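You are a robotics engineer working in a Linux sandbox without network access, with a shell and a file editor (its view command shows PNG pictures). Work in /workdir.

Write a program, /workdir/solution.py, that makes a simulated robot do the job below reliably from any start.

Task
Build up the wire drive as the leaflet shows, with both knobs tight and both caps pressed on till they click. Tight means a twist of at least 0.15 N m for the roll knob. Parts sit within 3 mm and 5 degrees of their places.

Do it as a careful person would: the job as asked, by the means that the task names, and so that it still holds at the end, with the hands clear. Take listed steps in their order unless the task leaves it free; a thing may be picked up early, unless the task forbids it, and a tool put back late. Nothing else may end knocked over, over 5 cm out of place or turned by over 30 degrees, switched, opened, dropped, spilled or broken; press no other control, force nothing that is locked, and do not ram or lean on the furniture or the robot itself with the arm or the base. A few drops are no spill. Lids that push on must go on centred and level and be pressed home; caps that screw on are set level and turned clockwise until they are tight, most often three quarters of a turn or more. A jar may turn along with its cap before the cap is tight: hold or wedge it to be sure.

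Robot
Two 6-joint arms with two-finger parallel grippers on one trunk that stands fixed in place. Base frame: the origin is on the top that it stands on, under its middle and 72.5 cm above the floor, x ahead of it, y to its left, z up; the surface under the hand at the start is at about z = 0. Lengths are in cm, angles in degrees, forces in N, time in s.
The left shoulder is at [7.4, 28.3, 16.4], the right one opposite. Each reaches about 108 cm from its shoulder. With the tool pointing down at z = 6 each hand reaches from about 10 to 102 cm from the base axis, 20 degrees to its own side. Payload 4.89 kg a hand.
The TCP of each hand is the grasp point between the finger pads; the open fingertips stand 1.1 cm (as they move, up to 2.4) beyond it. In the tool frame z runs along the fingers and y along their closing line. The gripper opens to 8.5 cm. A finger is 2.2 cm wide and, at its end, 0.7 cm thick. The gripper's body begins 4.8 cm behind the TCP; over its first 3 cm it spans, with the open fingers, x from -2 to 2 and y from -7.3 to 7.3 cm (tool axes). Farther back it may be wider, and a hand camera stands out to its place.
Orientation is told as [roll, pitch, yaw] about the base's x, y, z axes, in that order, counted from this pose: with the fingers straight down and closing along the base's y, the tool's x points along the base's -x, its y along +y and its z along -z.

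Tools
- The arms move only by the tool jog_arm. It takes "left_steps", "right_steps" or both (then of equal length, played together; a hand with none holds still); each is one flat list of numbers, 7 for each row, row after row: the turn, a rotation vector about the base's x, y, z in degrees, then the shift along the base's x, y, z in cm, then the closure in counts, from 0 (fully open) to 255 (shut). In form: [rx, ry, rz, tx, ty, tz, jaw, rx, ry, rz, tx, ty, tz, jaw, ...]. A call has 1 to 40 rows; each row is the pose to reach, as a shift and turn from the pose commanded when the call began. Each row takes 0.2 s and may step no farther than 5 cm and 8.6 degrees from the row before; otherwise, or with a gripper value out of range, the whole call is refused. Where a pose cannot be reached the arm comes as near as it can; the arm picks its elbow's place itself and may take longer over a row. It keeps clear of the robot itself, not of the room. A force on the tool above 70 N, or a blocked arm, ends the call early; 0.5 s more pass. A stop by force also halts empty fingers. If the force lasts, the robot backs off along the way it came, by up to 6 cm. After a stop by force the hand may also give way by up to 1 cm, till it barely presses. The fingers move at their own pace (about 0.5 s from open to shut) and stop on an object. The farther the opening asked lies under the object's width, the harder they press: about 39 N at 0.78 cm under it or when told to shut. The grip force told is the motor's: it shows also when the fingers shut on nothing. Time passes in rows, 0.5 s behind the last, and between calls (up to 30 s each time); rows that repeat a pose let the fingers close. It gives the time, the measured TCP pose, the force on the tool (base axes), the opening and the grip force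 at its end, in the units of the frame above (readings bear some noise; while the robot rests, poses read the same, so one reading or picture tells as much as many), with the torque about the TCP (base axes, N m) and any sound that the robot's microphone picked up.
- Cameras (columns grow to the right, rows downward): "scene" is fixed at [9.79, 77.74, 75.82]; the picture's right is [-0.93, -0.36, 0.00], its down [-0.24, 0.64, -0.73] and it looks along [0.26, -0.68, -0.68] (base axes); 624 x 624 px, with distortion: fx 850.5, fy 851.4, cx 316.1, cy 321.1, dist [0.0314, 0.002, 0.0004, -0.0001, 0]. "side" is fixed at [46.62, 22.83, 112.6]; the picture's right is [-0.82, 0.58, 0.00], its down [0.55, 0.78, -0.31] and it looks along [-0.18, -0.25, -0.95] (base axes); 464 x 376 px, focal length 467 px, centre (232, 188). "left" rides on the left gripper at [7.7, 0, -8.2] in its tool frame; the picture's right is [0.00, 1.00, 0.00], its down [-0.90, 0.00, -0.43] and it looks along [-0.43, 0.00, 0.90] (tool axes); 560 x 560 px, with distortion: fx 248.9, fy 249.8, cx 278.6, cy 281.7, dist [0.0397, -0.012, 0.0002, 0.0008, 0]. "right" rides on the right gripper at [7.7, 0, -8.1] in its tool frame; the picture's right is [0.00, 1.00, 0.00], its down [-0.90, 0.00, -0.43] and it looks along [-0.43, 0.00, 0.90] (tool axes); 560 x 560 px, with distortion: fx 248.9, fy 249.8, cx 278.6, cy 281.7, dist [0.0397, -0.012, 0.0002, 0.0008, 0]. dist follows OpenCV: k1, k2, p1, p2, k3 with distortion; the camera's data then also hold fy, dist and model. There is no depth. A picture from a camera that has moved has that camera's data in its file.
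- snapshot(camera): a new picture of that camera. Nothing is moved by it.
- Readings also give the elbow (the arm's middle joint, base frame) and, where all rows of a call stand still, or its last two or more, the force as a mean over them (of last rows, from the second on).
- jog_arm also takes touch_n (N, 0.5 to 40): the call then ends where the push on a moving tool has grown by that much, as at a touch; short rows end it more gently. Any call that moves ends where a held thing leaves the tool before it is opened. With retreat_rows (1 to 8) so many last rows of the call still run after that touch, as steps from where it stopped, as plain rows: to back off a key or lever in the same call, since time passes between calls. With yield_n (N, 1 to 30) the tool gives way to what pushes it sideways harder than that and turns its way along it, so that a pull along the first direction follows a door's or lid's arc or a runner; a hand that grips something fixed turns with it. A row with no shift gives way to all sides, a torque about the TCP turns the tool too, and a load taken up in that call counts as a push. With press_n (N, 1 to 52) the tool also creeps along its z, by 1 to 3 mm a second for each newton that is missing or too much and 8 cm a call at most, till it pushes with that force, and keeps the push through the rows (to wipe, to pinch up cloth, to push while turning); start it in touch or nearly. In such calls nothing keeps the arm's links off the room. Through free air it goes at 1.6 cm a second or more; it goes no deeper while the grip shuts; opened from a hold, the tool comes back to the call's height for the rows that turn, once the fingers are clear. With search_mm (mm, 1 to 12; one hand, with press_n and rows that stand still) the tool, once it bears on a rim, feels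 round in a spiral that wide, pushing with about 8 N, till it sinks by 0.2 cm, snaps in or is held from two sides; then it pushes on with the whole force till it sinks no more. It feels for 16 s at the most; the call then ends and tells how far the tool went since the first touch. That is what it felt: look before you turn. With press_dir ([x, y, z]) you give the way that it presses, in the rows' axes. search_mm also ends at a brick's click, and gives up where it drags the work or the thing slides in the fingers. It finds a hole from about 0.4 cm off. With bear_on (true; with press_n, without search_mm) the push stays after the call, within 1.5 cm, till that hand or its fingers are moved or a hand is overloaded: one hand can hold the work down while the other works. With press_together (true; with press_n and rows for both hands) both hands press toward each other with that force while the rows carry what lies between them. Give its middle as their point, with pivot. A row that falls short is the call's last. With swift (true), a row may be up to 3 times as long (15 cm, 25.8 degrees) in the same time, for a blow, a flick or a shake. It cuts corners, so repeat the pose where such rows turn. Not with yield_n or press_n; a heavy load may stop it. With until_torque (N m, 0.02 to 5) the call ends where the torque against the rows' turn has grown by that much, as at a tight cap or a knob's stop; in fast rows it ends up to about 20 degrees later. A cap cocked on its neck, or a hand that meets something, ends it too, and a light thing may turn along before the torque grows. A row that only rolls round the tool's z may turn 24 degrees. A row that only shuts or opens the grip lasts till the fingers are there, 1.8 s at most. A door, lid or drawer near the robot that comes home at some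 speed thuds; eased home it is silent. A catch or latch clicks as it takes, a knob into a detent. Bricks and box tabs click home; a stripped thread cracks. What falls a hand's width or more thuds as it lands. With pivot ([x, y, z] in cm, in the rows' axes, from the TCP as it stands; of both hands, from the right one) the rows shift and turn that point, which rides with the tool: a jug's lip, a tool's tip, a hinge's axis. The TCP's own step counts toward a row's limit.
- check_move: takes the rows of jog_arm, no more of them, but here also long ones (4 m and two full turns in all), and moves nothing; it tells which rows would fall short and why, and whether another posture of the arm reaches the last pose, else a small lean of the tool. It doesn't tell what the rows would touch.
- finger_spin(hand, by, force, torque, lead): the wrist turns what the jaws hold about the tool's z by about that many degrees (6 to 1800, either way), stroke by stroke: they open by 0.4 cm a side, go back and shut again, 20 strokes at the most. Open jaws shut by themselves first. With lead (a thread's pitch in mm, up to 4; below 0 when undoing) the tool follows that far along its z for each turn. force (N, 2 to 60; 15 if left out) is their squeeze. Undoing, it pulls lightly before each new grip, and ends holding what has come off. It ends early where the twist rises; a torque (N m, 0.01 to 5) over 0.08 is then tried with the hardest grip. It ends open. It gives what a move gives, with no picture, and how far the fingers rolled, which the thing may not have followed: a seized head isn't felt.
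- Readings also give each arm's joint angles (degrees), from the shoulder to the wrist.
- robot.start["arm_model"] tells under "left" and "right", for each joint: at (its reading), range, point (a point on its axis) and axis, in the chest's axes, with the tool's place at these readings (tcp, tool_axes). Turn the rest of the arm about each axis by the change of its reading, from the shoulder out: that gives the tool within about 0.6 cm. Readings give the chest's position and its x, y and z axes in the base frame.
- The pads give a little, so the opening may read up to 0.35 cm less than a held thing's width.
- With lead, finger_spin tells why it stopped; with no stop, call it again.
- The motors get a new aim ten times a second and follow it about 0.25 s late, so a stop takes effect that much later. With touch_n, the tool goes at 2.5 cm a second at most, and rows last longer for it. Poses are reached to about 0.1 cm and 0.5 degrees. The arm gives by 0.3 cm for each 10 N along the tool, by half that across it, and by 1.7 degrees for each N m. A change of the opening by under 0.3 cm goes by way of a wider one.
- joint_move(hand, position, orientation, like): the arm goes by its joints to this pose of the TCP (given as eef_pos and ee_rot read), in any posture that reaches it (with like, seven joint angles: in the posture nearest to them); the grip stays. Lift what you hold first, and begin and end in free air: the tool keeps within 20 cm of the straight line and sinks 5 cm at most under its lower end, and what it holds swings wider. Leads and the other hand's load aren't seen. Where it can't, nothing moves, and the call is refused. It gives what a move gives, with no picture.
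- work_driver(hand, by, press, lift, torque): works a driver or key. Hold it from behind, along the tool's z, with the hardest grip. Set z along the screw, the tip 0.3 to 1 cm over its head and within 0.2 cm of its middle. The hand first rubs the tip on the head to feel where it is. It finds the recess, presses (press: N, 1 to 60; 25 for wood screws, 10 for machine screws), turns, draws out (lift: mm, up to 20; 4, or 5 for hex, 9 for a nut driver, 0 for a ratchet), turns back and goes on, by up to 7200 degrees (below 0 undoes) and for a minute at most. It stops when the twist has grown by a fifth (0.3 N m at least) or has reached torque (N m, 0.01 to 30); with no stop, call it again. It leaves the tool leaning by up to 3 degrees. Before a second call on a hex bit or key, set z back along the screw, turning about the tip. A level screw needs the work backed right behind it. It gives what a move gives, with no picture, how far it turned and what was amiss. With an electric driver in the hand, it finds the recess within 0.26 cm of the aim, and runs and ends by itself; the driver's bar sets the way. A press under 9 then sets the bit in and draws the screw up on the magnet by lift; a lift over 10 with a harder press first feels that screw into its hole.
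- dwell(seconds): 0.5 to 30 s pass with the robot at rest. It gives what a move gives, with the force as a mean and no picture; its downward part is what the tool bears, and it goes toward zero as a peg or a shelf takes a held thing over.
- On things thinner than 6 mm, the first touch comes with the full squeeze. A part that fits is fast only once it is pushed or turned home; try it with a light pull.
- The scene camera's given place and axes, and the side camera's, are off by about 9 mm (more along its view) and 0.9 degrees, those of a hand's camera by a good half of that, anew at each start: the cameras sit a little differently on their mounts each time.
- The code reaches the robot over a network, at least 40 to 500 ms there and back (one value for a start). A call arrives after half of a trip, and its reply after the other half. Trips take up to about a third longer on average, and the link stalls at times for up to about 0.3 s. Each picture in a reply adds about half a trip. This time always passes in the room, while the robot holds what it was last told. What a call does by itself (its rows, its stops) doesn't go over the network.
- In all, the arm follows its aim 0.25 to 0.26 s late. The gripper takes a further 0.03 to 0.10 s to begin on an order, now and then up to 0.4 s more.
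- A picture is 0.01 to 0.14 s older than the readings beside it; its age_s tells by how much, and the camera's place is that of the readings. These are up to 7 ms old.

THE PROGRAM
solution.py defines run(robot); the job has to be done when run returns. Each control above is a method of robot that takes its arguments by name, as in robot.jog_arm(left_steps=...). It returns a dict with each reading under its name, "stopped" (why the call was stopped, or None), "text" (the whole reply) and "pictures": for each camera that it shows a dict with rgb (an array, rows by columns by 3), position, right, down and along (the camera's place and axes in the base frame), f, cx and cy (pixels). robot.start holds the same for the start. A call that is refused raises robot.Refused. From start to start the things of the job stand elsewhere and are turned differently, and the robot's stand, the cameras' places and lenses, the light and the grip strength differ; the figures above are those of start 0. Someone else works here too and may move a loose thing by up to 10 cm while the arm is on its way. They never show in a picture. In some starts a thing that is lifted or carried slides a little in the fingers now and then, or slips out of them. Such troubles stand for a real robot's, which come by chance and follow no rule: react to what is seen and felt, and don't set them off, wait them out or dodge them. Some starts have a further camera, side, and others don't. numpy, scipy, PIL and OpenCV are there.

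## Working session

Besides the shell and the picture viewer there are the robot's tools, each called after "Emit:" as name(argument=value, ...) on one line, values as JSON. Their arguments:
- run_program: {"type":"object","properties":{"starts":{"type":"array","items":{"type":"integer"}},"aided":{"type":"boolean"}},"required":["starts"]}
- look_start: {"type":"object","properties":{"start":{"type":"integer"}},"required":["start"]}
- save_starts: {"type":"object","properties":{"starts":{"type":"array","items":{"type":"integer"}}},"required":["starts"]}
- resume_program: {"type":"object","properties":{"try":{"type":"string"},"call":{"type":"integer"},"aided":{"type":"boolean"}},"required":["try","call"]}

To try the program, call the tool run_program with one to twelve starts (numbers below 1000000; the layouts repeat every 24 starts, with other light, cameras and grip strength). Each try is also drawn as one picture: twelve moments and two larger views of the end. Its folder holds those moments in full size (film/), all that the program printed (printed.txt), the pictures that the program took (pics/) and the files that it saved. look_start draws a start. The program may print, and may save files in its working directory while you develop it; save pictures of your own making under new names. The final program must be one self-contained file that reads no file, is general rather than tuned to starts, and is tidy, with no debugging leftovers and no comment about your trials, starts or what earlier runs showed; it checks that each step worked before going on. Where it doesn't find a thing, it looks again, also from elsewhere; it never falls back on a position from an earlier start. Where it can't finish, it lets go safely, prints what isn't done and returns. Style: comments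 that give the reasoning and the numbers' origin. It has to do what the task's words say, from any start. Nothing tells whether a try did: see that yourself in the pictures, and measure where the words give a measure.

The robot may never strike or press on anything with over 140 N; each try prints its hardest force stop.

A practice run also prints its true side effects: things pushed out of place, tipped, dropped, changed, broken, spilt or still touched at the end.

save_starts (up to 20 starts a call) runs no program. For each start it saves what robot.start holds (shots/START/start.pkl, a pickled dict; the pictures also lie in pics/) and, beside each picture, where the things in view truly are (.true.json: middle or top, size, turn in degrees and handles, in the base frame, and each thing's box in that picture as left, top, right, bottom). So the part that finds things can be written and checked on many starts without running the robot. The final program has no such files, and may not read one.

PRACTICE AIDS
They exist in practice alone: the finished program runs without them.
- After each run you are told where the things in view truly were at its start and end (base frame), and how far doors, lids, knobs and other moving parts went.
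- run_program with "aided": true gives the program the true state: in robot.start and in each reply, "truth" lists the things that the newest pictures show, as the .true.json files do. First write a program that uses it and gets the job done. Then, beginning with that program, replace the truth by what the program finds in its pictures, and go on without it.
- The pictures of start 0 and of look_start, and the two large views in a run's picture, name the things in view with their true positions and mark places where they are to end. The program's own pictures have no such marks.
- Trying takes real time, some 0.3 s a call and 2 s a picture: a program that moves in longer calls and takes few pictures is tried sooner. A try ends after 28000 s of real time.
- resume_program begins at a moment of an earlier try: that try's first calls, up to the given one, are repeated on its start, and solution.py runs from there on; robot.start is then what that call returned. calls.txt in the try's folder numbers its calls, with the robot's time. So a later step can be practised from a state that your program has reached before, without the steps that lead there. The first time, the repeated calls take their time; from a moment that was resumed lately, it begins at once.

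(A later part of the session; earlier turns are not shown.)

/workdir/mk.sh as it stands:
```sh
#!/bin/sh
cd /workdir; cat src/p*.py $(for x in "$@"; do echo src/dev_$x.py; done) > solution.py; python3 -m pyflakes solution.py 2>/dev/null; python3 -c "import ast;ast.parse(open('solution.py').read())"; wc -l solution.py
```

Emit:
run_program(starts=[1000,1001,1002,1003,1004,1005,1006,1007,1008,1009,1010,1011], aided=false)

```text
start 1000: the program ran to its end; ended at 1771 s after 776 calls; force stops 0; side effects: none; picture: runs/022_start1000/film.png
truly, at the start (base frame, cm): wire guide middle [42.5, -3.9, 1.2], turned 101.0 degrees; wire guide middle [47.0, -24.5, 1.2], turned -109.0 degrees; wire guide middle [18.0, -44.8, 1.2], turned 135.0 degrees; roll spacer middle [17.3, -23.0, 0.4], turned 45.0 degrees; drive roll middle [37.9, 0.1, 0.6], turned 10.0 degrees; pressure arm middle [11.0, -3.0, 1.5], turned -13.0 degrees; pressure roll middle [30.0, 12.6, 0.6], turned 88.0 degrees; roll spacer middle [53.7, -33.0, 0.4], turned 158.0 degrees; drive roll middle [28.0, -52.5, 0.6], turned 60.0 degrees; pressure arm middle [25.3, -32.5, 1.5], turned -17.0 degrees; pressure roll middle [24.3, -39.6, 0.6], turned 124.0 degrees; drive guard middle [51.4, -54.0, 1.4], turned -26.0 degrees; roll knob middle [15.0, -15.2, 0.8], turned 134.0 degrees; axle cap middle [12.2, -9.7, 0.7], turned -35.0 degrees; roll knob middle [53.1, -26.7, 0.8], turned -77.0 degrees; axle cap middle [22.3, -19.9, 0.7], turned 104.0 degrees
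truly, at the end (base frame, cm): wire guide middle [35.0, -20.0, 7.2], turned 90.0 degrees; wire guide middle [35.0, -12.0, 7.2], turned -90.0 degrees; wire guide middle [35.0, -28.0, 7.2], turned -90.0 degrees; roll spacer middle [33.0, -16.3, 6.4], turned 75.0 degrees; drive roll middle [33.0, -23.7, 7.4], turned 0.0 degrees; pressure arm middle [38.2, -25.6, 7.5], turned -50.0 degrees; pressure roll middle [36.6, -23.7, 7.4], turned 85.0 degrees; roll spacer middle [33.0, -23.7, 6.4], turned -137.0 degrees; drive roll middle [33.0, -16.3, 7.4], turned 90.0 degrees; pressure arm middle [38.2, -14.3, 7.5], turned 49.0 degrees; pressure roll middle [36.6, -16.2, 7.4], turned 175.0 degrees; drive guard middle [35.6, -20.0, 12.0], turned -90.0 degrees; roll knob middle [33.0, -23.7, 8.8], turned 72.0 degrees; axle cap middle [36.6, -16.2, 8.7], turned -74.0 degrees; roll knob middle [33.0, -16.3, 8.8], turned -91.0 degrees; axle cap middle [36.6, -23.7, 8.7], turned 84.0 degrees
Trouble: the right arm did not get through: stopped in row 14 (right hand): the held thing left the tool; the commanded pose is now the measured one.
Trouble: the right arm did not get through: stopped in row 1 (right hand): the held thing left the tool; the commanded pose is now the measured one.
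Trouble: the fingers did not get hold of the wire guide: they shut to 0.0 cm.
Trouble: the right arm did not get through: stopped in row 1 (right hand): the held thing left the tool; the commanded pose is now the measured one.
The wire drive is built up.

start 1001: the program ran to its end; ended at 1371 s after 581 calls; force stops 0; side effects: none; picture: runs/022_start1001/film.png
truly, at the start (base frame, cm): wire guide middle [23.7, 8.0, 1.2], turned 162.0 degrees; wire guide middle [10.6, 24.2, 1.2], turned 31.0 degrees; wire guide middle [39.3, -9.6, 1.2], turned -167.0 degrees; roll spacer middle [46.2, 23.4, 0.4], turned 171.0 degrees; drive roll middle [26.2, 37.5, 0.6], turned 178.0 degrees; pressure arm middle [42.9, 36.7, 1.5], turned -8.0 degrees; pressure roll middle [32.2, 22.3, 0.6], turned -173.0 degrees; roll spacer middle [37.3, -20.5, 0.4], turned 18.0 degrees; drive roll middle [8.0, -9.6, 0.6], turned 69.0 degrees; pressure arm middle [16.2, -12.6, 1.5], turned 70.0 degrees; pressure roll middle [50.3, -25.9, 0.6], turned -13.0 degrees; drive guard middle [54.7, -9.1, 1.4], turned 59.0 degrees; roll knob middle [14.7, 15.8, 0.8], turned 20.0 degrees; axle cap middle [19.2, 18.8, 0.7], turned -59.0 degrees; roll knob middle [22.5, -5.7, 0.8], turned -37.0 degrees; axle cap middle [19.9, -31.8, 0.7], turned 118.0 degrees
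truly, at the end (base frame, cm): wire guide middle [35.0, 5.0, 7.2], turned -90.0 degrees; wire guide middle [35.0, 13.0, 7.2], turned 89.0 degrees; wire guide middle [35.0, -3.0, 7.2], turned -90.0 degrees; roll spacer middle [32.9, 1.3, 6.4], turned 118.0 degrees; drive roll middle [33.0, 8.7, 7.4], turned 180.0 degrees; pressure arm middle [38.2, -0.7, 7.5], turned -50.0 degrees; pressure roll middle [36.6, 1.3, 7.4], turned 143.0 degrees; roll spacer middle [33.0, 8.7, 6.4], turned 90.0 degrees; drive roll middle [33.0, 1.3, 7.4], turned 4.0 degrees; pressure arm middle [38.2, 10.6, 7.5], turned 50.0 degrees; pressure roll middle [36.6, 8.7, 7.4], turned 13.0 degrees; drive guard middle [35.6, 5.1, 12.0], turned -90.0 degrees; roll knob middle [33.0, 8.7, 8.8], turned 16.0 degrees; axle cap middle [36.6, 1.3, 8.7], turned -59.0 degrees; roll knob middle [33.0, 1.3, 8.8], turned -94.0 degrees; axle cap middle [36.6, 8.7, 8.7], turned 150.0 degrees
Trouble: the left arm did not get through: stopped in row 1 (left hand): the held thing left the tool; the commanded pose is now the measured one.
Trouble: the roll spacer has slid in the fingers.
Trouble: the pressure arm has slid in the fingers.
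The wire drive is built up.

start 1002: the program ran to its end; ended at 928 s after 379 calls; force stops 0; side effects: none; picture: runs/022_start1002/film.png
truly, at the start (base frame, cm): wire guide middle [29.5, 25.9, 1.2], turned -13.0 degrees; wire guide middle [10.1, -9.3, 1.2], turned -29.0 degrees; wire guide middle [32.5, 14.1, 1.2], turned 3.0 degrees; roll spacer middle [23.6, 15.8, 0.4], turned -46.0 degrees; drive roll middle [21.8, -16.3, 0.6], turned -33.0 degrees; pressure arm middle [17.7, 13.3, 1.5], turned -64.0 degrees; pressure roll middle [37.2, 22.8, 0.6], turned -137.0 degrees; roll spacer middle [28.3, -34.6, 0.4], turned -142.0 degrees; drive roll middle [31.7, -20.5, 0.6], turned 161.0 degrees; pressure arm middle [19.9, -26.2, 1.5], turned -147.0 degrees; pressure roll middle [44.4, -4.1, 0.6], turned -122.0 degrees; drive guard middle [48.0, -21.9, 1.4], turned -159.0 degrees; roll knob middle [22.2, 27.8, 0.8], turned 9.0 degrees; axle cap middle [30.3, 29.2, 0.7], turned 90.0 degrees; roll knob middle [18.2, -0.1, 0.8], turned -43.0 degrees; axle cap middle [9.9, -13.9, 0.7], turned 145.0 degrees
truly, at the end (base frame, cm): wire guide middle [30.0, -8.0, 7.2], turned -90.0 degrees; wire guide middle [30.0, 0.0, 7.2], turned -90.0 degrees; wire guide middle [30.0, 8.0, 7.2], turned -90.0 degrees; roll spacer middle [28.0, -3.7, 6.4], turned -76.0 degrees; drive roll middle [28.0, 3.7, 7.4], turned -90.0 degrees; pressure arm middle [33.2, -5.6, 7.5], turned -51.0 degrees; pressure roll middle [31.6, -3.7, 7.4], turned -164.0 degrees; roll spacer middle [28.0, 3.8, 6.4], turned -67.0 degrees; drive roll middle [28.0, -3.7, 7.4], turned 179.0 degrees; pressure arm middle [33.2, 5.6, 7.5], turned 50.0 degrees; pressure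 roll middle [31.6, 3.7, 7.4], turned -47.0 degrees; drive guard middle [30.6, 0.1, 12.0], turned -90.0 degrees; roll knob middle [28.0, 3.7, 8.8], turned -63.0 degrees; axle cap middle [31.6, 3.7, 8.7], turned 59.0 degrees; roll knob middle [28.0, -3.7, 8.8], turned -63.0 degrees; axle cap middle [31.6, -3.6, 8.7], turned 131.0 degrees
The wire drive is built up.

start 1003: the program ran to its end; ended at 905 s after 365 calls; force stops 0; side effects: none; picture: runs/022_start1003/film.png
truly, at the start (base frame, cm): wire guide middle [47.3, 8.2, 1.2], turned -123.0 degrees; wire guide middle [29.0, 10.2, 1.2], turned 115.0 degrees; wire guide middle [36.9, -20.7, 1.2], turned -78.0 degrees; roll spacer middle [25.8, -11.2, 0.4], turned -171.0 degrees; drive roll middle [20.5, 15.2, 0.6], turned -98.0 degrees; pressure arm middle [46.5, 18.2, 1.5], turned 86.0 degrees; pressure roll middle [12.8, -6.4, 0.6], turned 55.0 degrees; roll spacer middle [29.1, -24.8, 0.4], turned -74.0 degrees; drive roll middle [13.8, -20.7, 0.6], turned -160.0 degrees; pressure arm middle [21.5, -22.6, 1.5], turned -57.0 degrees; pressure roll middle [33.7, -32.0, 0.6], turned 141.0 degrees; drive guard middle [56.2, -21.8, 1.4], turned -46.0 degrees; roll knob middle [39.7, 17.9, 0.8], turned -179.0 degrees; axle cap middle [34.4, 18.6, 0.7], turned 151.0 degrees; roll knob middle [24.4, 8.1, 0.8], turned 89.0 degrees; axle cap middle [21.6, -2.2, 0.7], turned 84.0 degrees
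truly, at the end (base frame, cm): wire guide middle [35.0, -5.0, 7.2], turned -90.0 degrees; wire guide middle [35.0, -13.0, 7.2], turned 90.0 degrees; wire guide middle [35.0, 3.0, 7.2], turned -90.0 degrees; roll spacer middle [33.0, -1.3, 6.4], turned 133.0 degrees; drive roll middle [33.0, -8.7, 7.4], turned -91.0 degrees; pressure arm middle [38.2, -10.6, 7.5], turned -50.0 degrees; pressure roll middle [36.6, -1.3, 7.4], turned 59.0 degrees; roll spacer middle [33.0, -8.7, 6.4], turned -30.0 degrees; drive roll middle [33.0, -1.3, 7.4], turned 180.0 degrees; pressure arm middle [38.2, 0.6, 7.5], turned 50.0 degrees; pressure roll middle [36.6, -8.7, 7.4], turned 171.0 degrees; drive guard middle [35.7, -5.1, 12.0], turned -90.0 degrees; roll knob middle [33.0, -1.3, 8.8], turned 140.0 degrees; axle cap middle [36.6, -1.4, 8.7], turned 135.0 degrees; roll knob middle [33.0, -8.7, 8.8], turned 57.0 degrees; axle cap middle [36.6, -8.7, 8.7], turned 68.0 degrees
The wire drive is built up.

start 1004: the program ran to its end; ended at 1100 s after 507 calls; force stops 1, the hardest at 93 N; side effects: none; picture: runs/022_start1004/film.png
truly, at the start (base frame, cm): wire guide middle [21.6, -10.8, 1.2], turned -119.0 degrees; wire guide middle [36.6, 1.7, 1.2], turned -61.0 degrees; wire guide middle [27.2, -2.7, 1.2], turned 150.0 degrees; roll spacer middle [29.7, 3.8, 0.4], turned 59.0 degrees; drive roll middle [13.8, -9.5, 0.6], turned -38.0 degrees; pressure arm middle [14.8, 1.3, 1.5], turned -152.0 degrees; pressure roll middle [35.2, 12.8, 0.6], turned -99.0 degrees; roll spacer middle [21.1, -29.6, 0.4], turned 1.0 degrees; drive roll middle [52.3, -20.7, 0.6], turned 140.0 degrees; pressure arm middle [37.8, -39.9, 1.5], turned -174.0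 degrees; drive guard middle [57.9, -47.1, 1.4], turned -92.0 degrees; roll knob middle [35.8, -3.3, 0.8], turned 25.0 degrees; axle cap middle [25.9, 10.9, 0.7], turned -162.0 degrees; roll knob middle [45.9, -42.6, 0.8], turned -1.0 degrees; axle cap middle [24.1, -25.6, 0.7], turned 106.0 degrees; wire drive leaflet middle [53.1, 11.8, 13.3], turned -82.0 degrees
truly, at the end (base frame, cm): wire guide middle [35.0, -20.0, 7.2], turned -90.0 degrees; wire guide middle [35.0, -12.0, 7.2], turned -90.0 degrees; wire guide middle [35.0, -28.0, 7.2], turned 90.0 degrees; roll spacer middle [33.0, -23.7, 6.4], turned 38.0 degrees; drive roll middle [33.0, -23.7, 7.4], turned -90.0 degrees; pressure arm middle [38.2, -14.3, 7.5], turned 50.0 degrees; pressure roll middle [36.5, -23.8, 7.4], turned -119.0 degrees; drive roll middle [33.0, -16.3, 7.4], turned -179.0 degrees; pressure arm middle [38.2, -25.7, 7.5], turned -50.0 degrees; pressure roll middle [36.6, -16.2, 7.4], turned -103.0 degrees; drive guard middle [35.6, -20.0, 12.0], turned -90.0 degrees; roll knob middle [33.0, -16.3, 8.8], turned 0.0 degrees; axle cap middle [36.5, -23.8, 8.7], turned -167.0 degrees; roll knob middle [33.0, -23.7, 8.8], turned 0.0 degrees; axle cap middle [36.5, -16.2, 8.7], turned 97.0 degrees
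Trouble: the wire guide does not go home.
Trouble: the right arm did not get through: stopped in row 5 (right hand): the force on the tool passed its limit at 93 N (the readings are from after the stop); the commanded pose is now the measured one.
Trouble: the drive guard has slid in the fingers.
The wire drive is built up.

start 1005: the program ran to its end; ended at 887 s after 374 calls; force stops 0; side effects: none; picture: runs/022_start1005/film.png
truly, at the start (base frame, cm): wire guide middle [9.8, -27.3, 1.2], turned 145.0 degrees; wire guide middle [34.2, 5.3, 1.2], turned 59.0 degrees; wire guide middle [43.6, -11.1, 1.2], turned 110.0 degrees; roll spacer middle [42.8, -5.2, 0.4], turned 46.0 degrees; drive roll middle [23.9, 17.0, 0.6], turned -99.0 degrees; pressure arm middle [21.2, 1.9, 1.5], turned 142.0 degrees; pressure roll middle [42.1, 8.7, 0.6], turned -50.0 degrees; roll spacer middle [14.6, -0.4, 0.4], turned -161.0 degrees; drive roll middle [15.8, -13.3, 0.6], turned 71.0 degrees; pressure arm middle [40.4, -51.4, 1.5], turned 14.0 degrees; pressure roll middle [28.8, -29.6, 0.6], turned 104.0 degrees; drive guard middle [49.5, -34.4, 1.4], turned -166.0 degrees; roll knob middle [42.6, 1.9, 0.8], turned -115.0 degrees; axle cap middle [33.1, 12.1, 0.7], turned 66.0 degrees; roll knob middle [21.0, -44.0, 0.8], turned -80.0 degrees; axle cap middle [31.6, -44.3, 0.7], turned -119.0 degrees
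truly, at the end (base frame, cm): wire guide middle [30.0, -23.0, 7.2], turned 90.0 degrees; wire guide middle [30.0, -15.0, 7.2], turned 90.0 degrees; wire guide middle [30.0, -7.0, 7.2], turned 91.0 degrees; roll spacer middle [28.0, -11.2, 6.4], turned 87.0 degrees; drive roll middle [28.0, -11.3, 7.4], turned -88.0 degrees; pressure arm middle [33.2, -9.3, 7.5], turned 51.0 degrees; pressure roll middle [31.6, -11.3, 7.4], turned -43.0 degrees; roll spacer middle [28.0, -18.7, 6.4], turned -149.0 degrees; drive roll middle [28.0, -18.7, 7.4], turned 0.0 degrees; pressure arm middle [33.2, -20.6, 7.5], turned -51.0 degrees; pressure roll middle [31.6, -18.6, 7.4], turned 164.0 degrees; drive guard middle [30.5, -15.0, 12.0], turned -90.0 degrees; roll knob middle [28.0, -18.7, 8.8], turned -146.0 degrees; axle cap middle [31.6, -18.6, 8.7], turned 53.0 degrees; roll knob middle [28.0, -11.3, 8.8], turned -10.0 degrees; axle cap middle [31.6, -11.3, 8.7], turned -53.0 degrees
The wire drive is built up.

start 1006: the program ran to its end; ended at 894 s after 403 calls; force stops 0; side effects: none; picture: runs/022_start1006/film.png
truly, at the start (base frame, cm): wire guide middle [27.4, -32.9, 1.2], turned 99.0 degrees; wire guide middle [43.0, -40.7, 1.2], turned 170.0 degrees; wire guide middle [19.2, -11.7, 1.2], turned 138.0 degrees; roll spacer middle [19.2, 1.1, 0.4], turned 139.0 degrees; drive roll middle [27.4, -1.5, 0.6], turned 178.0 degrees; pressure arm middle [29.8, 3.5, 1.5], turned 6.0 degrees; pressure roll middle [51.9, -17.5, 0.6], turned 4.0 degrees; roll spacer middle [23.5, -7.9, 0.4], turned -14.0 degrees; drive roll middle [16.3, -36.3, 0.6], turned -107.0 degrees; pressure arm middle [28.0, -40.9, 1.5], turned 91.0 degrees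; pressure roll middle [22.1, -28.4, 0.6], turned 13.0 degrees; drive guard middle [61.1, -38.5, 1.4], turned 128.0 degrees; roll knob middle [28.6, 17.0, 0.8], turned -59.0 degrees; axle cap middle [19.1, 15.7, 0.7], turned 141.0 degrees; roll knob middle [46.7, -52.6, 0.8], turned -98.0 degrees; axle cap middle [52.7, -22.7, 0.7], turned -119.0 degrees
truly, at the end (base frame, cm): wire guide middle [35.0, -7.0, 7.2], turned 90.0 degrees; wire guide middle [35.0, -23.0, 7.2], turned -90.0 degrees; wire guide middle [35.0, -15.0, 7.2], turned 89.0 degrees; roll spacer middle [33.1, -11.3, 6.4], turned 138.0 degrees; drive roll middle [33.0, -18.7, 7.4], turned 179.0 degrees; pressure arm middle [38.2, -20.7, 7.5], turned -49.0 degrees; pressure roll middle [36.6, -18.7, 7.4], turned -21.0 degrees; drive roll middle [33.0, -11.3, 7.4], turned -91.0 degrees; pressure arm middle [38.1, -9.4, 7.5], turned 51.0 degrees; pressure roll middle [36.6, -11.3, 7.4], turned 45.0 degrees; drive guard middle [35.6, -14.9, 12.0], turned -90.0 degrees; roll knob middle [33.0, -18.7, 8.8], turned -108.0 degrees; axle cap middle [36.6, -11.3, 8.7], turned 134.0 degrees; roll knob middle [33.0, -11.3, 8.8], turned -58.0 degrees; axle cap middle [36.5, -18.8, 8.7], turned -108.0 degrees
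The wire drive is built up.

start 1007: the program ran to its end; ended at 966 s after 388 calls; force stops 0; side effects: none; picture: runs/022_start1007/film.png
truly, at the start (base frame, cm): wire guide middle [30.4, 17.1, 1.2], turned -21.0 degrees; wire guide middle [38.1, -30.8, 1.2], turned -173.0 degrees; wire guide middle [43.5, 13.0, 1.2], turned 125.0 degrees; roll spacer middle [21.8, 8.5, 0.4], turned -179.0 degrees; drive roll middle [24.7, 14.7, 0.6], turned -86.0 degrees; pressure arm middle [21.3, 0.5, 1.5], turned 166.0 degrees; pressure roll middle [16.1, 23.8, 0.6], turned -123.0 degrees; roll spacer middle [28.9, -33.4, 0.4], turned 167.0 degrees; drive roll middle [46.7, 2.7, 0.6], turned -44.0 degrees; pressure arm middle [26.1, -21.4, 1.5], turned -153.0 degrees; pressure roll middle [22.8, -11.8, 0.6], turned -165.0 degrees; drive guard middle [54.6, -24.4, 1.4], turned -6.0 degrees; roll knob middle [47.7, 11.5, 0.8], turned -102.0 degrees; axle cap middle [27.8, 8.8, 0.7], turned -136.0 degrees; roll knob middle [15.8, -9.4, 0.8], turned -96.0 degrees; axle cap middle [23.7, -33.5, 0.7], turned 117.0 degrees
truly, at the end (base frame, cm): wire guide middle [35.0, -5.0, 7.2], turned -90.0 degrees; wire guide middle [35.0, -13.0, 7.2], turned -91.0 degrees; wire guide middle [35.0, 3.0, 7.2], turned 90.0 degrees; roll spacer middle [33.0, -8.7, 6.4], turned 171.0 degrees; drive roll middle [33.0, -8.7, 7.4], turned -90.0 degrees; pressure arm middle [38.2, 0.7, 7.5], turned 50.0 degrees; pressure roll middle [36.5, -1.3, 7.4], turned -92.0 degrees; roll spacer middle [33.0, -1.3, 6.4], turned -120.0 degrees; drive roll middle [33.0, -1.3, 7.4], turned -90.0 degrees; pressure arm middle [38.2, -10.7, 7.5], turned -51.0 degrees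; pressure roll middle [36.6, -8.7, 7.4], turned 150.0 degrees; drive guard middle [35.7, -4.9, 12.0], turned -90.0 degrees; roll knob middle [33.0, -1.3, 8.8], turned -139.0 degrees; axle cap middle [36.6, -8.7, 8.7], turned -145.0 degrees; roll knob middle [33.0, -8.7, 8.8], turned -138.0 degrees; axle cap middle [36.5, -1.2, 8.7], turned 153.0 degrees
The wire drive is built up.

start 1008: the program ran to its end; ended at 1155 s after 523 calls; force stops 0; side effects: none; picture: runs/022_start1008/film.png
truly, at the start (base frame, cm): wire guide middle [35.4, 25.8, 1.2], turned -77.0 degrees; wire guide middle [17.5, 22.4, 1.2], turned -33.0 degrees; wire guide middle [37.9, 21.1, 1.2], turned 71.0 degrees; roll spacer middle [26.6, 21.8, 0.4], turned -59.0 degrees; drive roll middle [32.4, 17.4, 0.6], turned 1.0 degrees; pressure arm middle [11.0, 11.8, 1.5], turned -116.0 degrees; pressure roll middle [40.0, 15.6, 0.6], turned 32.0 degrees; roll spacer middle [15.2, 0.9, 0.4], turned 17.0 degrees; drive roll middle [21.9, -25.9, 0.6], turned -174.0 degrees; pressure arm middle [33.7, -25.6, 1.5], turned 175.0 degrees; pressure roll middle [27.9, -34.3, 0.6], turned 45.0 degrees; drive guard middle [52.1, -25.8, 1.4], turned 12.0 degrees; roll knob middle [18.5, 10.9, 0.8], turned 13.0 degrees; axle cap middle [3.4, 12.6, 0.7], turned -160.0 degrees; roll knob middle [14.5, -14.7, 0.8], turned 111.0 degrees; axle cap middle [46.5, -3.9, 0.7], turned 105.0 degrees
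truly, at the end (base frame, cm): wire guide middle [30.0, -8.0, 7.2], turned -90.0 degrees; wire guide middle [30.0, 8.0, 7.2], turned -91.0 degrees; wire guide middle [30.0, 0.0, 7.2], turned 90.0 degrees; roll spacer middle [28.0, -3.7, 6.4], turned -98.0 degrees; drive roll middle [28.0, -3.7, 7.4], turned -90.0 degrees; pressure arm middle [33.1, -5.7, 7.5], turned -50.0 degrees; pressure roll middle [31.5, -3.8, 7.4], turned 14.0 degrees; roll spacer middle [28.0, 3.7, 6.4], turned 17.0 degrees; drive roll middle [28.0, 3.7, 7.4], turned 178.0 degrees; pressure arm middle [33.2, 5.6, 7.5], turned 50.0 degrees; pressure roll middle [31.6, 3.7, 7.4], turned 75.0 degrees; drive guard middle [30.7, 0.0, 12.0], turned -90.0 degrees; roll knob middle [28.0, 3.7, 8.8], turned -11.0 degrees; axle cap middle [31.5, -3.8, 8.7], turned -130.0 degrees; roll knob middle [28.0, -3.7, 8.8], turned 88.0 degrees; axle cap middle [31.6, 3.7, 8.7], turned 127.0 degrees
Trouble: the wire guide has slid in the fingers.
Trouble: the left arm did not get through: stopped in row 1 (left hand): the held thing left the tool; the commanded pose is now the measured one.
Trouble: the right arm did not get through: stopped in row 11 (right hand): the held thing left the tool; the commanded pose is now the measured one.
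The wire drive is built up.

start 1009: the program ran to its end; ended at 1064 s after 446 calls; force stops 0; side effects: none; picture: runs/022_start1009/film.png
truly, at the start (base frame, cm): wire guide middle [32.8, 30.1, 1.2], turned 101.0 degrees; wire guide middle [18.0, 6.4, 1.2], turned 127.0 degrees; wire guide middle [12.6, -0.8, 1.2], turned -176.0 degrees; roll spacer middle [6.2, -5.7, 0.4], turned -8.0 degrees; drive roll middle [24.0, -21.2, 0.6], turned -127.0 degrees; pressure arm middle [30.4, 22.1, 1.5], turned -88.0 degrees; pressure roll middle [8.5, 13.8, 0.6], turned 160.0 degrees; roll spacer middle [24.9, -28.2, 0.4], turned -70.0 degrees; drive roll middle [42.3, -3.6, 0.6], turned 6.0 degrees; pressure arm middle [32.1, -25.0, 1.5], turned -110.0 degrees; pressure roll middle [11.0, -14.8, 0.6], turned -1.0 degrees; drive guard middle [55.9, -26.1, 1.4], turned 96.0 degrees; roll knob middle [44.8, -10.7, 0.8], turned -55.0 degrees; axle cap middle [8.8, 3.7, 0.7], turned -172.0 degrees; roll knob middle [12.7, -4.7, 0.8], turned -121.0 degrees; axle cap middle [7.9, -28.5, 0.7], turned 37.0 degrees
truly, at the end (base frame, cm): wire guide middle [30.0, 0.0, 7.2], turned 90.0 degrees; wire guide middle [30.0, -8.0, 7.2], turned 90.0 degrees; wire guide middle [30.0, 8.0, 7.2], turned -90.0 degrees; roll spacer middle [27.9, 3.8, 6.4], turned 18.0 degrees; drive roll middle [28.0, -3.7, 7.4], turned -90.0 degrees; pressure arm middle [33.2, 5.6, 7.5], turned 50.0 degrees; pressure roll middle [31.6, -3.7, 7.4], turned -170.0 degrees; roll spacer middle [28.1, -3.7, 6.4], turned -12.0 degrees; drive roll middle [28.0, 3.7, 7.4], turned 2.0 degrees; pressure arm middle [33.2, -5.7, 7.5], turned -50.0 degrees; pressure roll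 middle [31.6, 3.7, 7.4], turned -17.0 degrees; drive guard middle [30.6, 0.0, 12.0], turned -90.0 degrees; roll knob middle [28.0, 3.7, 8.8], turned -57.0 degrees; axle cap middle [31.6, -3.7, 8.7], turned -175.0 degrees; roll knob middle [28.0, -3.7, 8.8], turned -161.0 degrees
Trouble: a roll spacer is not where it was.
The wire drive is built up.

start 1010: the program ran to its end; ended at 1581 s after 717 calls; force stops 0; side effects: none; picture: runs/022_start1010/film.png
truly, at the start (base frame, cm): wire guide middle [16.1, -25.2, 1.2], turned -51.0 degrees; wire guide middle [46.1, -1.5, 1.2], turned 109.0 degrees; wire guide middle [34.1, -30.7, 1.2], turned -82.0 degrees; roll spacer middle [6.8, 16.8, 0.4], turned 115.0 degrees; drive roll middle [12.8, 2.2, 0.6], turned -146.0 degrees; pressure arm middle [25.3, 13.7, 1.5], turned -173.0 degrees; pressure roll middle [40.9, 25.9, 0.6], turned -114.0 degrees; roll spacer middle [27.0, 22.7, 0.4], turned -160.0 degrees; drive roll middle [14.2, -11.0, 0.6], turned 86.0 degrees; pressure arm middle [27.4, -27.4, 1.5], turned -113.0 degrees; pressure roll middle [22.0, -17.2, 0.6], turned -165.0 degrees; drive guard middle [53.8, -23.1, 1.4], turned -175.0 degrees; roll knob middle [35.9, 11.5, 0.8], turned -51.0 degrees; axle cap middle [18.5, 19.6, 0.7], turned -29.0 degrees; roll knob middle [61.0, -33.7, 0.8], turned 123.0 degrees; axle cap middle [21.9, -10.8, 0.7], turned 85.0 degrees
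truly, at the end (base frame, cm): wire guide middle [35.0, -13.0, 7.2], turned -90.0 degrees; wire guide middle [35.0, 3.0, 7.2], turned 90.0 degrees; wire guide middle [35.0, -5.0, 7.2], turned -90.0 degrees; roll spacer middle [32.9, -1.2, 6.4], turned 114.0 degrees; drive roll middle [33.0, -8.7, 7.4], turned 180.0 degrees; pressure arm middle [38.2, -10.6, 7.5], turned -51.0 degrees; pressure roll middle [36.7, -8.7, 7.4], turned -142.0 degrees; roll spacer middle [33.0, -8.7, 6.4], turned 153.0 degrees; drive roll middle [32.9, -1.3, 7.4], turned 90.0 degrees; pressure arm middle [38.2, 0.5, 7.5], turned 51.0 degrees; pressure roll middle [36.6, -1.4, 7.4], turned -165.0 degrees; drive guard middle [35.6, -5.0, 12.0], turned -90.0 degrees; roll knob middle [33.0, -8.7, 8.8], turned -90.0 degrees; axle cap middle [36.6, -1.4, 8.7], turned -57.0 degrees; roll knob middle [33.0, -1.3, 8.8], turned -95.0 degrees; axle cap middle [36.6, -8.7, 8.7], turned 80.0 degrees
Trouble: the wire guide has slid in the fingers.
Trouble: the wire guide has slid in the fingers.
Trouble: the right arm did not get through: stopped in row 8 (right hand): the held thing left the tool; the commanded pose is now the measured one.
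Trouble: no roll knob is to be seen within reach.
The wire drive is built up.

start 1011: the program ran to its end; ended at 957 s after 392 calls; force stops 0; side effects: none; picture: runs/022_start1011/film.png
truly, at the start (base frame, cm): wire guide middle [18.4, 6.6, 1.2], turned 150.0 degrees; wire guide middle [39.5, -1.4, 1.2], turned 161.0 degrees; wire guide middle [30.7, -34.6, 1.2], turned 56.0 degrees; roll spacer middle [22.1, -1.6, 0.4], turned 19.0 degrees; drive roll middle [34.5, 12.2, 0.6], turned 150.0 degrees; pressure arm middle [18.2, -10.4, 1.5], turned 165.0 degrees; pressure roll middle [44.2, 7.1, 0.6], turned -175.0 degrees; roll spacer middle [29.4, -41.0, 0.4], turned -110.0 degrees; drive roll middle [20.9, -31.2, 0.6], turned -23.0 degrees; pressure arm middle [13.5, -20.6, 1.5], turned -18.0 degrees; pressure roll middle [55.6, -19.8, 0.6], turned -32.0 degrees; drive guard middle [55.9, -35.8, 1.4], turned 170.0 degrees; roll knob middle [29.5, 21.3, 0.8], turned 37.0 degrees; axle cap middle [30.7, -0.9, 0.7], turned 97.0 degrees; roll knob middle [35.5, -53.0, 0.8], turned -109.0 degrees; axle cap middle [23.5, -20.0, 0.7], turned 23.0 degrees
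truly, at the end (base frame, cm): wire guide middle [35.0, -23.0, 7.2], turned 90.0 degrees; wire guide middle [35.0, -7.0, 7.2], turned 89.0 degrees; wire guide middle [35.0, -15.0, 7.2], turned 90.0 degrees; roll spacer middle [32.9, -18.7, 6.4], turned 13.0 degrees; drive roll middle [33.0, -18.7, 7.4], turned 178.0 degrees; pressure arm middle [38.2, -20.6, 7.5], turned -50.0 degrees; pressure roll middle [36.6, -18.6, 7.4], turned -177.0 degrees; roll spacer middle [33.0, -11.3, 6.4], turned -34.0 degrees; drive roll middle [32.9, -11.3, 7.4], turned -1.0 degrees; pressure arm middle [38.2, -9.3, 7.5], turned 49.0 degrees; pressure roll middle [36.6, -11.2, 7.4], turned -63.0 degrees; drive guard middle [35.7, -15.0, 12.0], turned -90.0 degrees; roll knob middle [33.0, -11.3, 8.8], turned -12.0 degrees; axle cap middle [36.5, -11.2, 8.7], turned 51.0 degrees; roll knob middle [33.0, -18.7, 8.8], turned -71.0 degrees; axle cap middle [36.6, -18.6, 8.7], turned 23.0 degrees
The wire drive is built up.
```

```bash
cd /workdir; cp solution.py good_022.py; ls runs/022_start1004 runs/022_start1004/film; ls runs/022_start1004/pics | wc -l; head -3 runs/022_start1004/calls.txt | cut -c1-300; grep -n "93 N\|force on the tool passed" runs/022_start1004/calls.txt | cut -c1-200
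```

```text
runs/022_start1004:
calls.txt
film
film.png
pics
printed.txt
solution.py

runs/022_start1004/film:
00_0s.png
01_34s.png
02_65s.png
03_112s.png
04_163s.png
05_234s.png
06_298s.png
07_418s.png
08_578s.png
09_872s.png
10_989s.png
11_1100s.png
182
1 0.1 s check_move
2 2.7 s jog_arm
3 2.7 s check_move
```

View /workdir/runs/022_start1004/film.png

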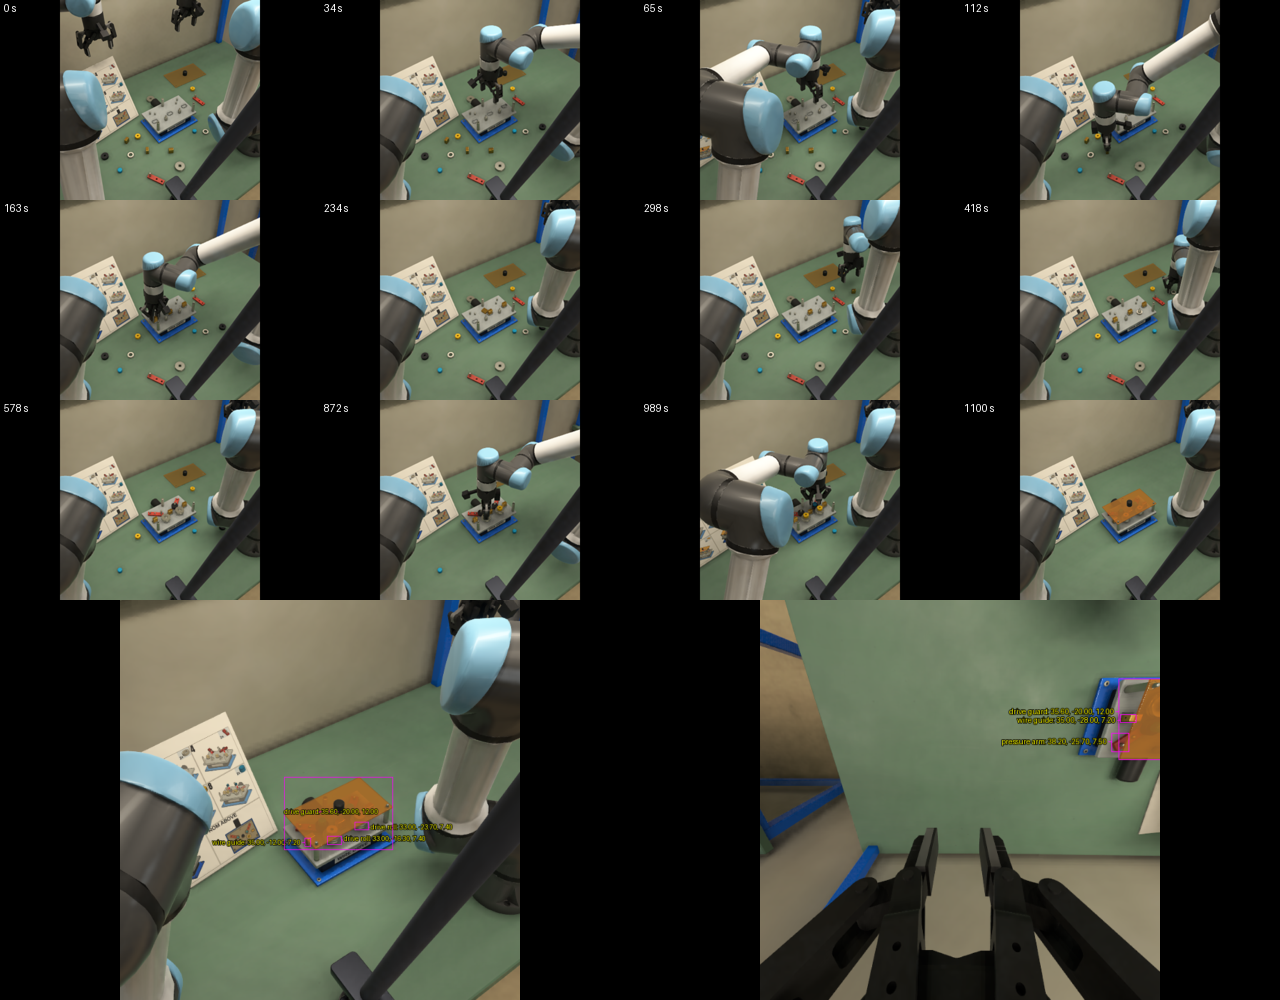

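```bash
cd /workdir; awk '$2>140 && $2<200' runs/022_start1004/calls.txt | cut -c1-140 | tr '\n' ';'; echo; ls runs/022_start1004/pics | grep png | sed -n 18,46p | tr '\n' ' '
```

```text
97 140.8 s jog_arm;98 140.9 s check_move;99 144.0 s jog_arm;100 144.1 s snapshot;101 148.1 s jog_arm;102 153.2 s jog_arm;103 154.2 s jog_arm;104 154.9 s jog_arm;105 157.3 s jog_arm;106 163.0 s jog_arm;107 164.2 s jog_arm;108 164.9 s jog_arm;109 166.6 s jog_arm;110 174.7 s jog_arm;111 175.8 s jog_arm;112 176.6 s jog_arm;113 177.6 s jog_arm;114 179.9 s jog_arm;115 180.6 s check_move;116 180.7 s check_move;117 182.2 s jog_arm;118 183.2 s jog_arm;119 184.3 s jog_arm;120 185.5 s jog_arm;121 185.6 s check_move;122 190.0 s jog_arm;123 190.1 s check_move;124 192.6 s jog_arm;125 192.7 s snapshot;126 192.8 s check_move;127 195.0 s jog_arm;128 195.1 s snapshot;129 195.2 s check_move;130 197.7 s jog_arm;131 197.8 s snapshot;132 197.9 s check_move;
057_left.png 061_left.png 064_left.png 074_right.png 082_right.png 087_right.png 093_right.png 101_right.png 106_right.png 112_right.png 120_right.png 149_left.png 153_left.png 156_left.png 159_left.png 165_right.png 168_right.png 171_right.png 174_right.png 178_right.png 181_right.png 184_right.png 187_right.png 193_left.png 196_left.png 200_left.png 221_right.png 224_right.png 227_right.png 
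```

```bash
cd /workdir; ./mk.sh log
```

```text
1785 solution.py
```

Emit:
run_program(starts=[1004,1010], aided=true)

```text
start 1004: the program ran to its end; ended at 984 s after 435 calls; force stops 0; side effects: none; picture: runs/023_start1004/film.png
truly, at the start (base frame, cm): wire guide middle [21.6, -10.8, 1.2], turned -119.0 degrees; wire guide middle [36.6, 1.7, 1.2], turned -61.0 degrees; wire guide middle [27.2, -2.7, 1.2], turned 150.0 degrees; roll spacer middle [29.7, 3.8, 0.4], turned 59.0 degrees; drive roll middle [13.8, -9.5, 0.6], turned -38.0 degrees; pressure arm middle [14.8, 1.3, 1.5], turned -152.0 degrees; pressure roll middle [35.2, 12.8, 0.6], turned -99.0 degrees; roll spacer middle [21.1, -29.6, 0.4], turned 1.0 degrees; drive roll middle [52.3, -20.7, 0.6], turned 140.0 degrees; pressure arm middle [37.8, -39.9, 1.5], turned -174.0 degrees; drive guard middle [57.9, -47.1, 1.4], turned -92.0 degrees; roll knob middle [35.8, -3.3, 0.8], turned 25.0 degrees; axle cap middle [25.9, 10.9, 0.7], turned -162.0 degrees; roll knob middle [45.9, -42.6, 0.8], turned -1.0 degrees; axle cap middle [24.1, -25.6, 0.7], turned 106.0 degrees; wire drive leaflet middle [53.1, 11.8, 13.3], turned -82.0 degrees
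truly, at the end (base frame, cm): wire guide middle [35.0, -28.0, 7.2], turned -90.0 degrees; wire guide middle [35.0, -12.0, 7.2], turned -90.0 degrees; wire guide middle [35.0, -20.0, 7.2], turned 90.0 degrees; roll spacer middle [33.0, -23.8, 6.4], turned 33.0 degrees; drive roll middle [33.0, -23.7, 7.4], turned -89.0 degrees; pressure arm middle [38.2, -14.4, 7.5], turned 50.0 degrees; pressure roll middle [36.5, -23.7, 7.4], turned -99.0 degrees; drive roll middle [33.0, -16.3, 7.4], turned -180.0 degrees; pressure arm middle [38.1, -25.6, 7.5], turned -50.0 degrees; pressure roll middle [36.6, -16.3, 7.4], turned -89.0 degrees; drive guard middle [35.7, -20.0, 12.0], turned -90.0 degrees; roll knob middle [33.0, -16.3, 8.8], turned 1.0 degrees; axle cap middle [36.5, -23.7, 8.7], turned -175.0 degrees; roll knob middle [33.0, -23.7, 8.8], turned 7.0 degrees; axle cap middle [36.6, -16.3, 8.7], turned 122.0 degrees
Trouble: the right arm did not get through: stopped in row 12 (right hand): the held thing left the tool; the commanded pose is now the measured one.
The wire drive is built up.
seated 16 t 984.5 calls 435

start 1010: the program ran to its end; ended at 1123 s after 474 calls; force stops 0; side effects: none; picture: runs/023_start1010/film.png
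truly, at the start (base frame, cm): wire guide middle [16.1, -25.2, 1.2], turned -51.0 degrees; wire guide middle [46.1, -1.5, 1.2], turned 109.0 degrees; wire guide middle [34.1, -30.7, 1.2], turned -82.0 degrees; roll spacer middle [6.8, 16.8, 0.4], turned 115.0 degrees; drive roll middle [12.8, 2.2, 0.6], turned -146.0 degrees; pressure arm middle [25.3, 13.7, 1.5], turned -173.0 degrees; pressure roll middle [40.9, 25.9, 0.6], turned -114.0 degrees; roll spacer middle [27.0, 22.7, 0.4], turned -160.0 degrees; drive roll middle [14.2, -11.0, 0.6], turned 86.0 degrees; pressure arm middle [27.4, -27.4, 1.5], turned -113.0 degrees; pressure roll middle [22.0, -17.2, 0.6], turned -165.0 degrees; drive guard middle [53.8, -23.1, 1.4], turned -175.0 degrees; roll knob middle [35.9, 11.5, 0.8], turned -51.0 degrees; axle cap middle [18.5, 19.6, 0.7], turned -29.0 degrees; roll knob middle [61.0, -33.7, 0.8], turned 123.0 degrees; axle cap middle [21.9, -10.8, 0.7], turned 85.0 degrees
truly, at the end (base frame, cm): wire guide middle [35.0, -13.0, 7.2], turned -90.0 degrees; wire guide middle [35.0, 3.0, 7.2], turned 90.0 degrees; wire guide middle [35.0, -5.0, 7.2], turned -90.0 degrees; roll spacer middle [33.0, -1.3, 6.4], turned 114.0 degrees; drive roll middle [33.0, -1.3, 7.4], turned 180.0 degrees; pressure arm middle [38.1, -10.7, 7.5], turned -50.0 degrees; pressure roll middle [36.6, -1.3, 7.4], turned -105.0 degrees; roll spacer middle [33.0, -8.6, 6.4], turned -176.0 degrees; drive roll middle [33.0, -8.7, 7.4], turned 90.0 degrees; pressure arm middle [38.2, 0.6, 7.5], turned 50.0 degrees; pressure roll middle [36.5, -8.8, 7.4], turned -163.0 degrees; drive guard middle [35.6, -4.9, 12.0], turned -90.0 degrees; roll knob middle [33.0, -8.7, 8.8], turned -94.0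 degrees; axle cap middle [36.6, -1.3, 8.7], turned -29.0 degrees; roll knob middle [33.0, -1.3, 8.8], turned 146.0 degrees; axle cap middle [36.5, -8.7, 8.7], turned 69.0 degrees
Trouble: the wire guide has slid in the fingers.
Trouble: the left arm did not get through: stopped in row 4 (left hand): the held thing left the tool; the commanded pose is now the measured one.
The wire drive is built up.
seated 16 t 1122.4 calls 474
```

```bash
cd /workdir; cat > solution.py <<'E'
def run(robot):
    s=robot.start
    print({k:s[k] for k in s if k.startswith('right_') and k[6:] in('eef_pos','ee_rot','force','finger_gap')}, s.get('stopped'))
    for c in('right','scene'):
        r=robot.snapshot(camera=c)
        print([(t['centre'],t['yaw'],t['tilt']) for t in r.get('truth',[]) if 'guide' in t['name']])
E
python3 - <<'E'
import cv2
im=cv2.imread('/workdir/runs/022_start1004/pics/120_right.png'); a=cv2.resize(im[240:460,170:390],None,fx=3,fy=3,interpolation=cv2.INTER_CUBIC)
im=cv2.imread('/workdir/runs/022_start1004/pics/112_right.png'); b=cv2.resize(im[200:420,170:390],None,fx=3,fy=3,interpolation=cv2.INTER_CUBIC)
cv2.imwrite('/workdir/v/a.png',cv2.hconcat([b,a]))
E
```

```text
(no output)
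```

Emit:
resume_program(try="022_start1004", call=101, aided=true)

```text
start 1004: the program ran to its end; ended at 148 s after 2 calls; force stops 0; side effects: feed guide1 is still touched; picture: runs/024_start1004/film.png
truly, at the start (base frame, cm): wire guide middle [21.6, -10.8, 1.2], turned -119.0 degrees; wire guide middle [36.6, 1.7, 1.2], turned -61.0 degrees; wire guide middle [27.2, -2.7, 1.2], turned 150.0 degrees; roll spacer middle [29.7, 3.8, 0.4], turned 59.0 degrees; drive roll middle [13.8, -9.5, 0.6], turned -38.0 degrees; pressure arm middle [14.8, 1.3, 1.5], turned -152.0 degrees; pressure roll middle [35.2, 12.8, 0.6], turned -99.0 degrees; roll spacer middle [21.1, -29.6, 0.4], turned 1.0 degrees; drive roll middle [52.3, -20.7, 0.6], turned 140.0 degrees; pressure arm middle [37.8, -39.9, 1.5], turned -174.0 degrees; drive guard middle [57.9, -47.1, 1.4], turned -92.0 degrees; roll knob middle [35.8, -3.3, 0.8], turned 25.0 degrees; axle cap middle [25.9, 10.9, 0.7], turned -162.0 degrees; roll knob middle [45.9, -42.6, 0.8], turned -1.0 degrees; axle cap middle [24.1, -25.6, 0.7], turned 106.0 degrees; wire drive leaflet middle [53.1, 11.8, 13.3], turned -82.0 degrees
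truly, at the end (base frame, cm): wire guide middle [35.0, -20.0, 7.2], turned -90.0 degrees; wire guide middle [35.0, -12.0, 7.2], turned -90.0 degrees; wire guide middle [35.0, -28.0, 7.2], turned 90.0 degrees; roll spacer middle [29.7, 3.8, 0.4], turned 59.0 degrees; drive roll middle [13.8, -9.5, 0.6], turned -38.0 degrees; pressure arm middle [14.8, 1.3, 1.5], turned -152.0 degrees; pressure roll middle [35.2, 12.8, 0.6], turned -99.0 degrees; roll spacer middle [21.1, -29.6, 0.4], turned 1.0 degrees; drive roll middle [52.3, -20.7, 0.6], turned 140.0 degrees; pressure arm middle [37.8, -39.9, 1.5], turned -174.0 degrees; pressure roll middle [18.8, -37.6, 0.6], turned -132.0 degrees; drive guard middle [57.9, -47.1, 1.4], turned -92.0 degrees; roll knob middle [35.8, -3.3, 0.8], turned 25.0 degrees; axle cap middle [25.9, 10.9, 0.7], turned -162.0 degrees; roll knob middle [45.9, -42.6, 0.8], turned -1.0 degrees; axle cap middle [24.1, -25.6, 0.7], turned 106.0 degrees
{'right_eef_pos': [34.96, -11.99, 9.59], 'right_ee_rot': [0.1, 0.0, 0.4], 'right_force': [0.0, -0.2, 1.0], 'right_finger_gap': 2.0} stopped in row 17 (right hand): the force on the tool changed by as much as was asked; the commanded pose now lies on the row's line, as far along as the tool got
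[([35.0, -20.0, 7.2], -90.0, 0), ([35.0, -12.0, 7.2], -90.0, 0), ([35.0, -28.0, 7.2], 90.0, 0)]
[([35.0, -20.0, 7.2], -90.0, 0), ([35.0, -12.0, 7.2], -90.0, 0), ([35.0, -28.0, 7.2], 90.0, 0)]
```

View /workdir/v/a.png

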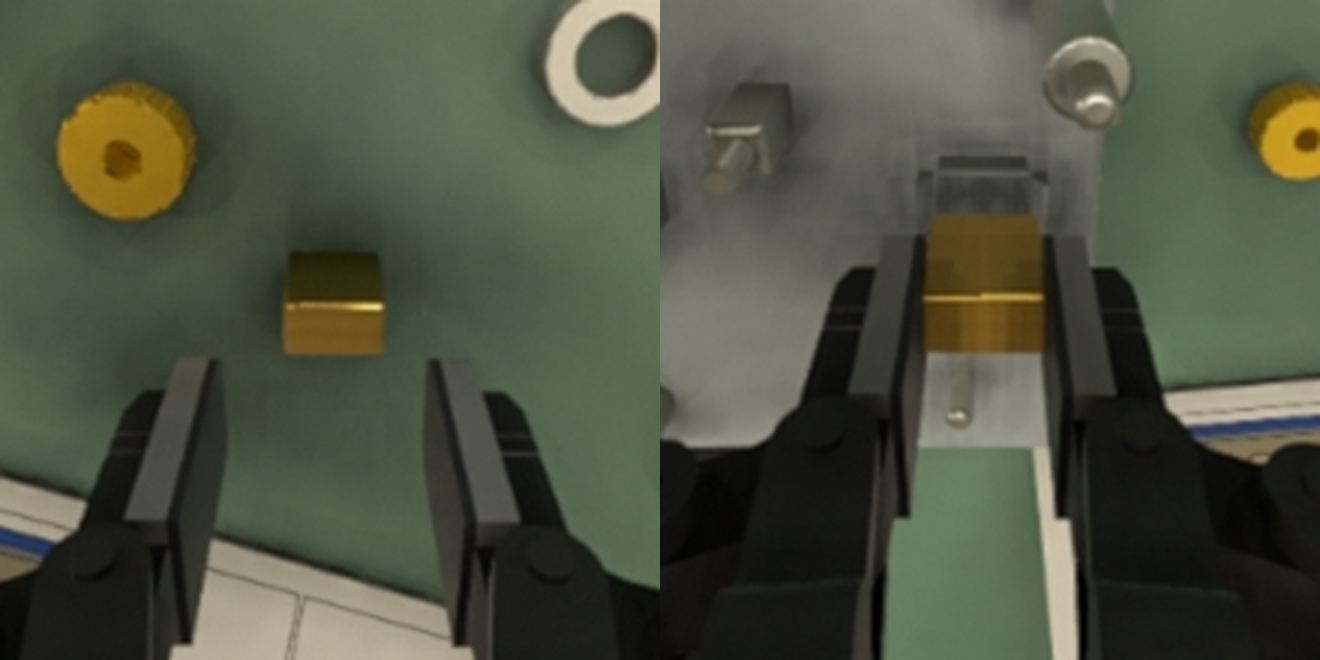

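Emit:
resume_program(try="022_start1004", call=114, aided=true)

```text
start 1004: the program ran to its end; ended at 180 s after 2 calls; force stops 0; side effects: feed guide1 is still touched; picture: runs/025_start1004/film.png
truly, at the start (base frame, cm): wire guide middle [21.6, -10.8, 1.2], turned -119.0 degrees; wire guide middle [36.6, 1.7, 1.2], turned -61.0 degrees; wire guide middle [27.2, -2.7, 1.2], turned 150.0 degrees; roll spacer middle [29.7, 3.8, 0.4], turned 59.0 degrees; drive roll middle [13.8, -9.5, 0.6], turned -38.0 degrees; pressure arm middle [14.8, 1.3, 1.5], turned -152.0 degrees; pressure roll middle [35.2, 12.8, 0.6], turned -99.0 degrees; roll spacer middle [21.1, -29.6, 0.4], turned 1.0 degrees; drive roll middle [52.3, -20.7, 0.6], turned 140.0 degrees; pressure arm middle [37.8, -39.9, 1.5], turned -174.0 degrees; drive guard middle [57.9, -47.1, 1.4], turned -92.0 degrees; roll knob middle [35.8, -3.3, 0.8], turned 25.0 degrees; axle cap middle [25.9, 10.9, 0.7], turned -162.0 degrees; roll knob middle [45.9, -42.6, 0.8], turned -1.0 degrees; axle cap middle [24.1, -25.6, 0.7], turned 106.0 degrees; wire drive leaflet middle [53.1, 11.8, 13.3], turned -82.0 degrees
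truly, at the end (base frame, cm): wire guide middle [35.0, -20.0, 7.2], turned -90.0 degrees; wire guide middle [34.8, -12.0, 11.4], turned -90.0 degrees; wire guide middle [35.0, -28.0, 7.2], turned 90.0 degrees; roll spacer middle [29.7, 3.8, 0.4], turned 59.0 degrees; drive roll middle [13.8, -9.5, 0.6], turned -38.0 degrees; pressure arm middle [14.8, 1.3, 1.5], turned -152.0 degrees; pressure roll middle [35.2, 12.8, 0.6], turned -99.0 degrees; roll spacer middle [21.1, -29.6, 0.4], turned 1.0 degrees; drive roll middle [52.3, -20.7, 0.6], turned 140.0 degrees; pressure arm middle [37.8, -39.9, 1.5], turned -174.0 degrees; pressure roll middle [18.8, -37.6, 0.6], turned -132.0 degrees; drive guard middle [57.9, -47.1, 1.4], turned -92.0 degrees; roll knob middle [35.8, -3.3, 0.8], turned 25.0 degrees; axle cap middle [25.9, 10.9, 0.7], turned -162.0 degrees; roll knob middle [45.9, -42.6, 0.8], turned -1.0 degrees; axle cap middle [24.1, -25.6, 0.7], turned 106.0 degrees
{'right_eef_pos': [34.89, -12.04, 13.67], 'right_ee_rot': [-0.2, -0.2, 0.3], 'right_force': [-0.1, -0.3, -0.2], 'right_finger_gap': 2.0} None
[([35.0, -20.0, 7.2], -90.0, 0), ([34.8, -12.1, 11.4], -90.0, 6), ([35.0, -28.0, 7.2], 90.0, 0)]
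[([35.0, -20.0, 7.2], -90.0, 0), ([34.8, -12.0, 11.4], -90.0, 6), ([35.0, -28.0, 7.2], 90.0, 0)]
```

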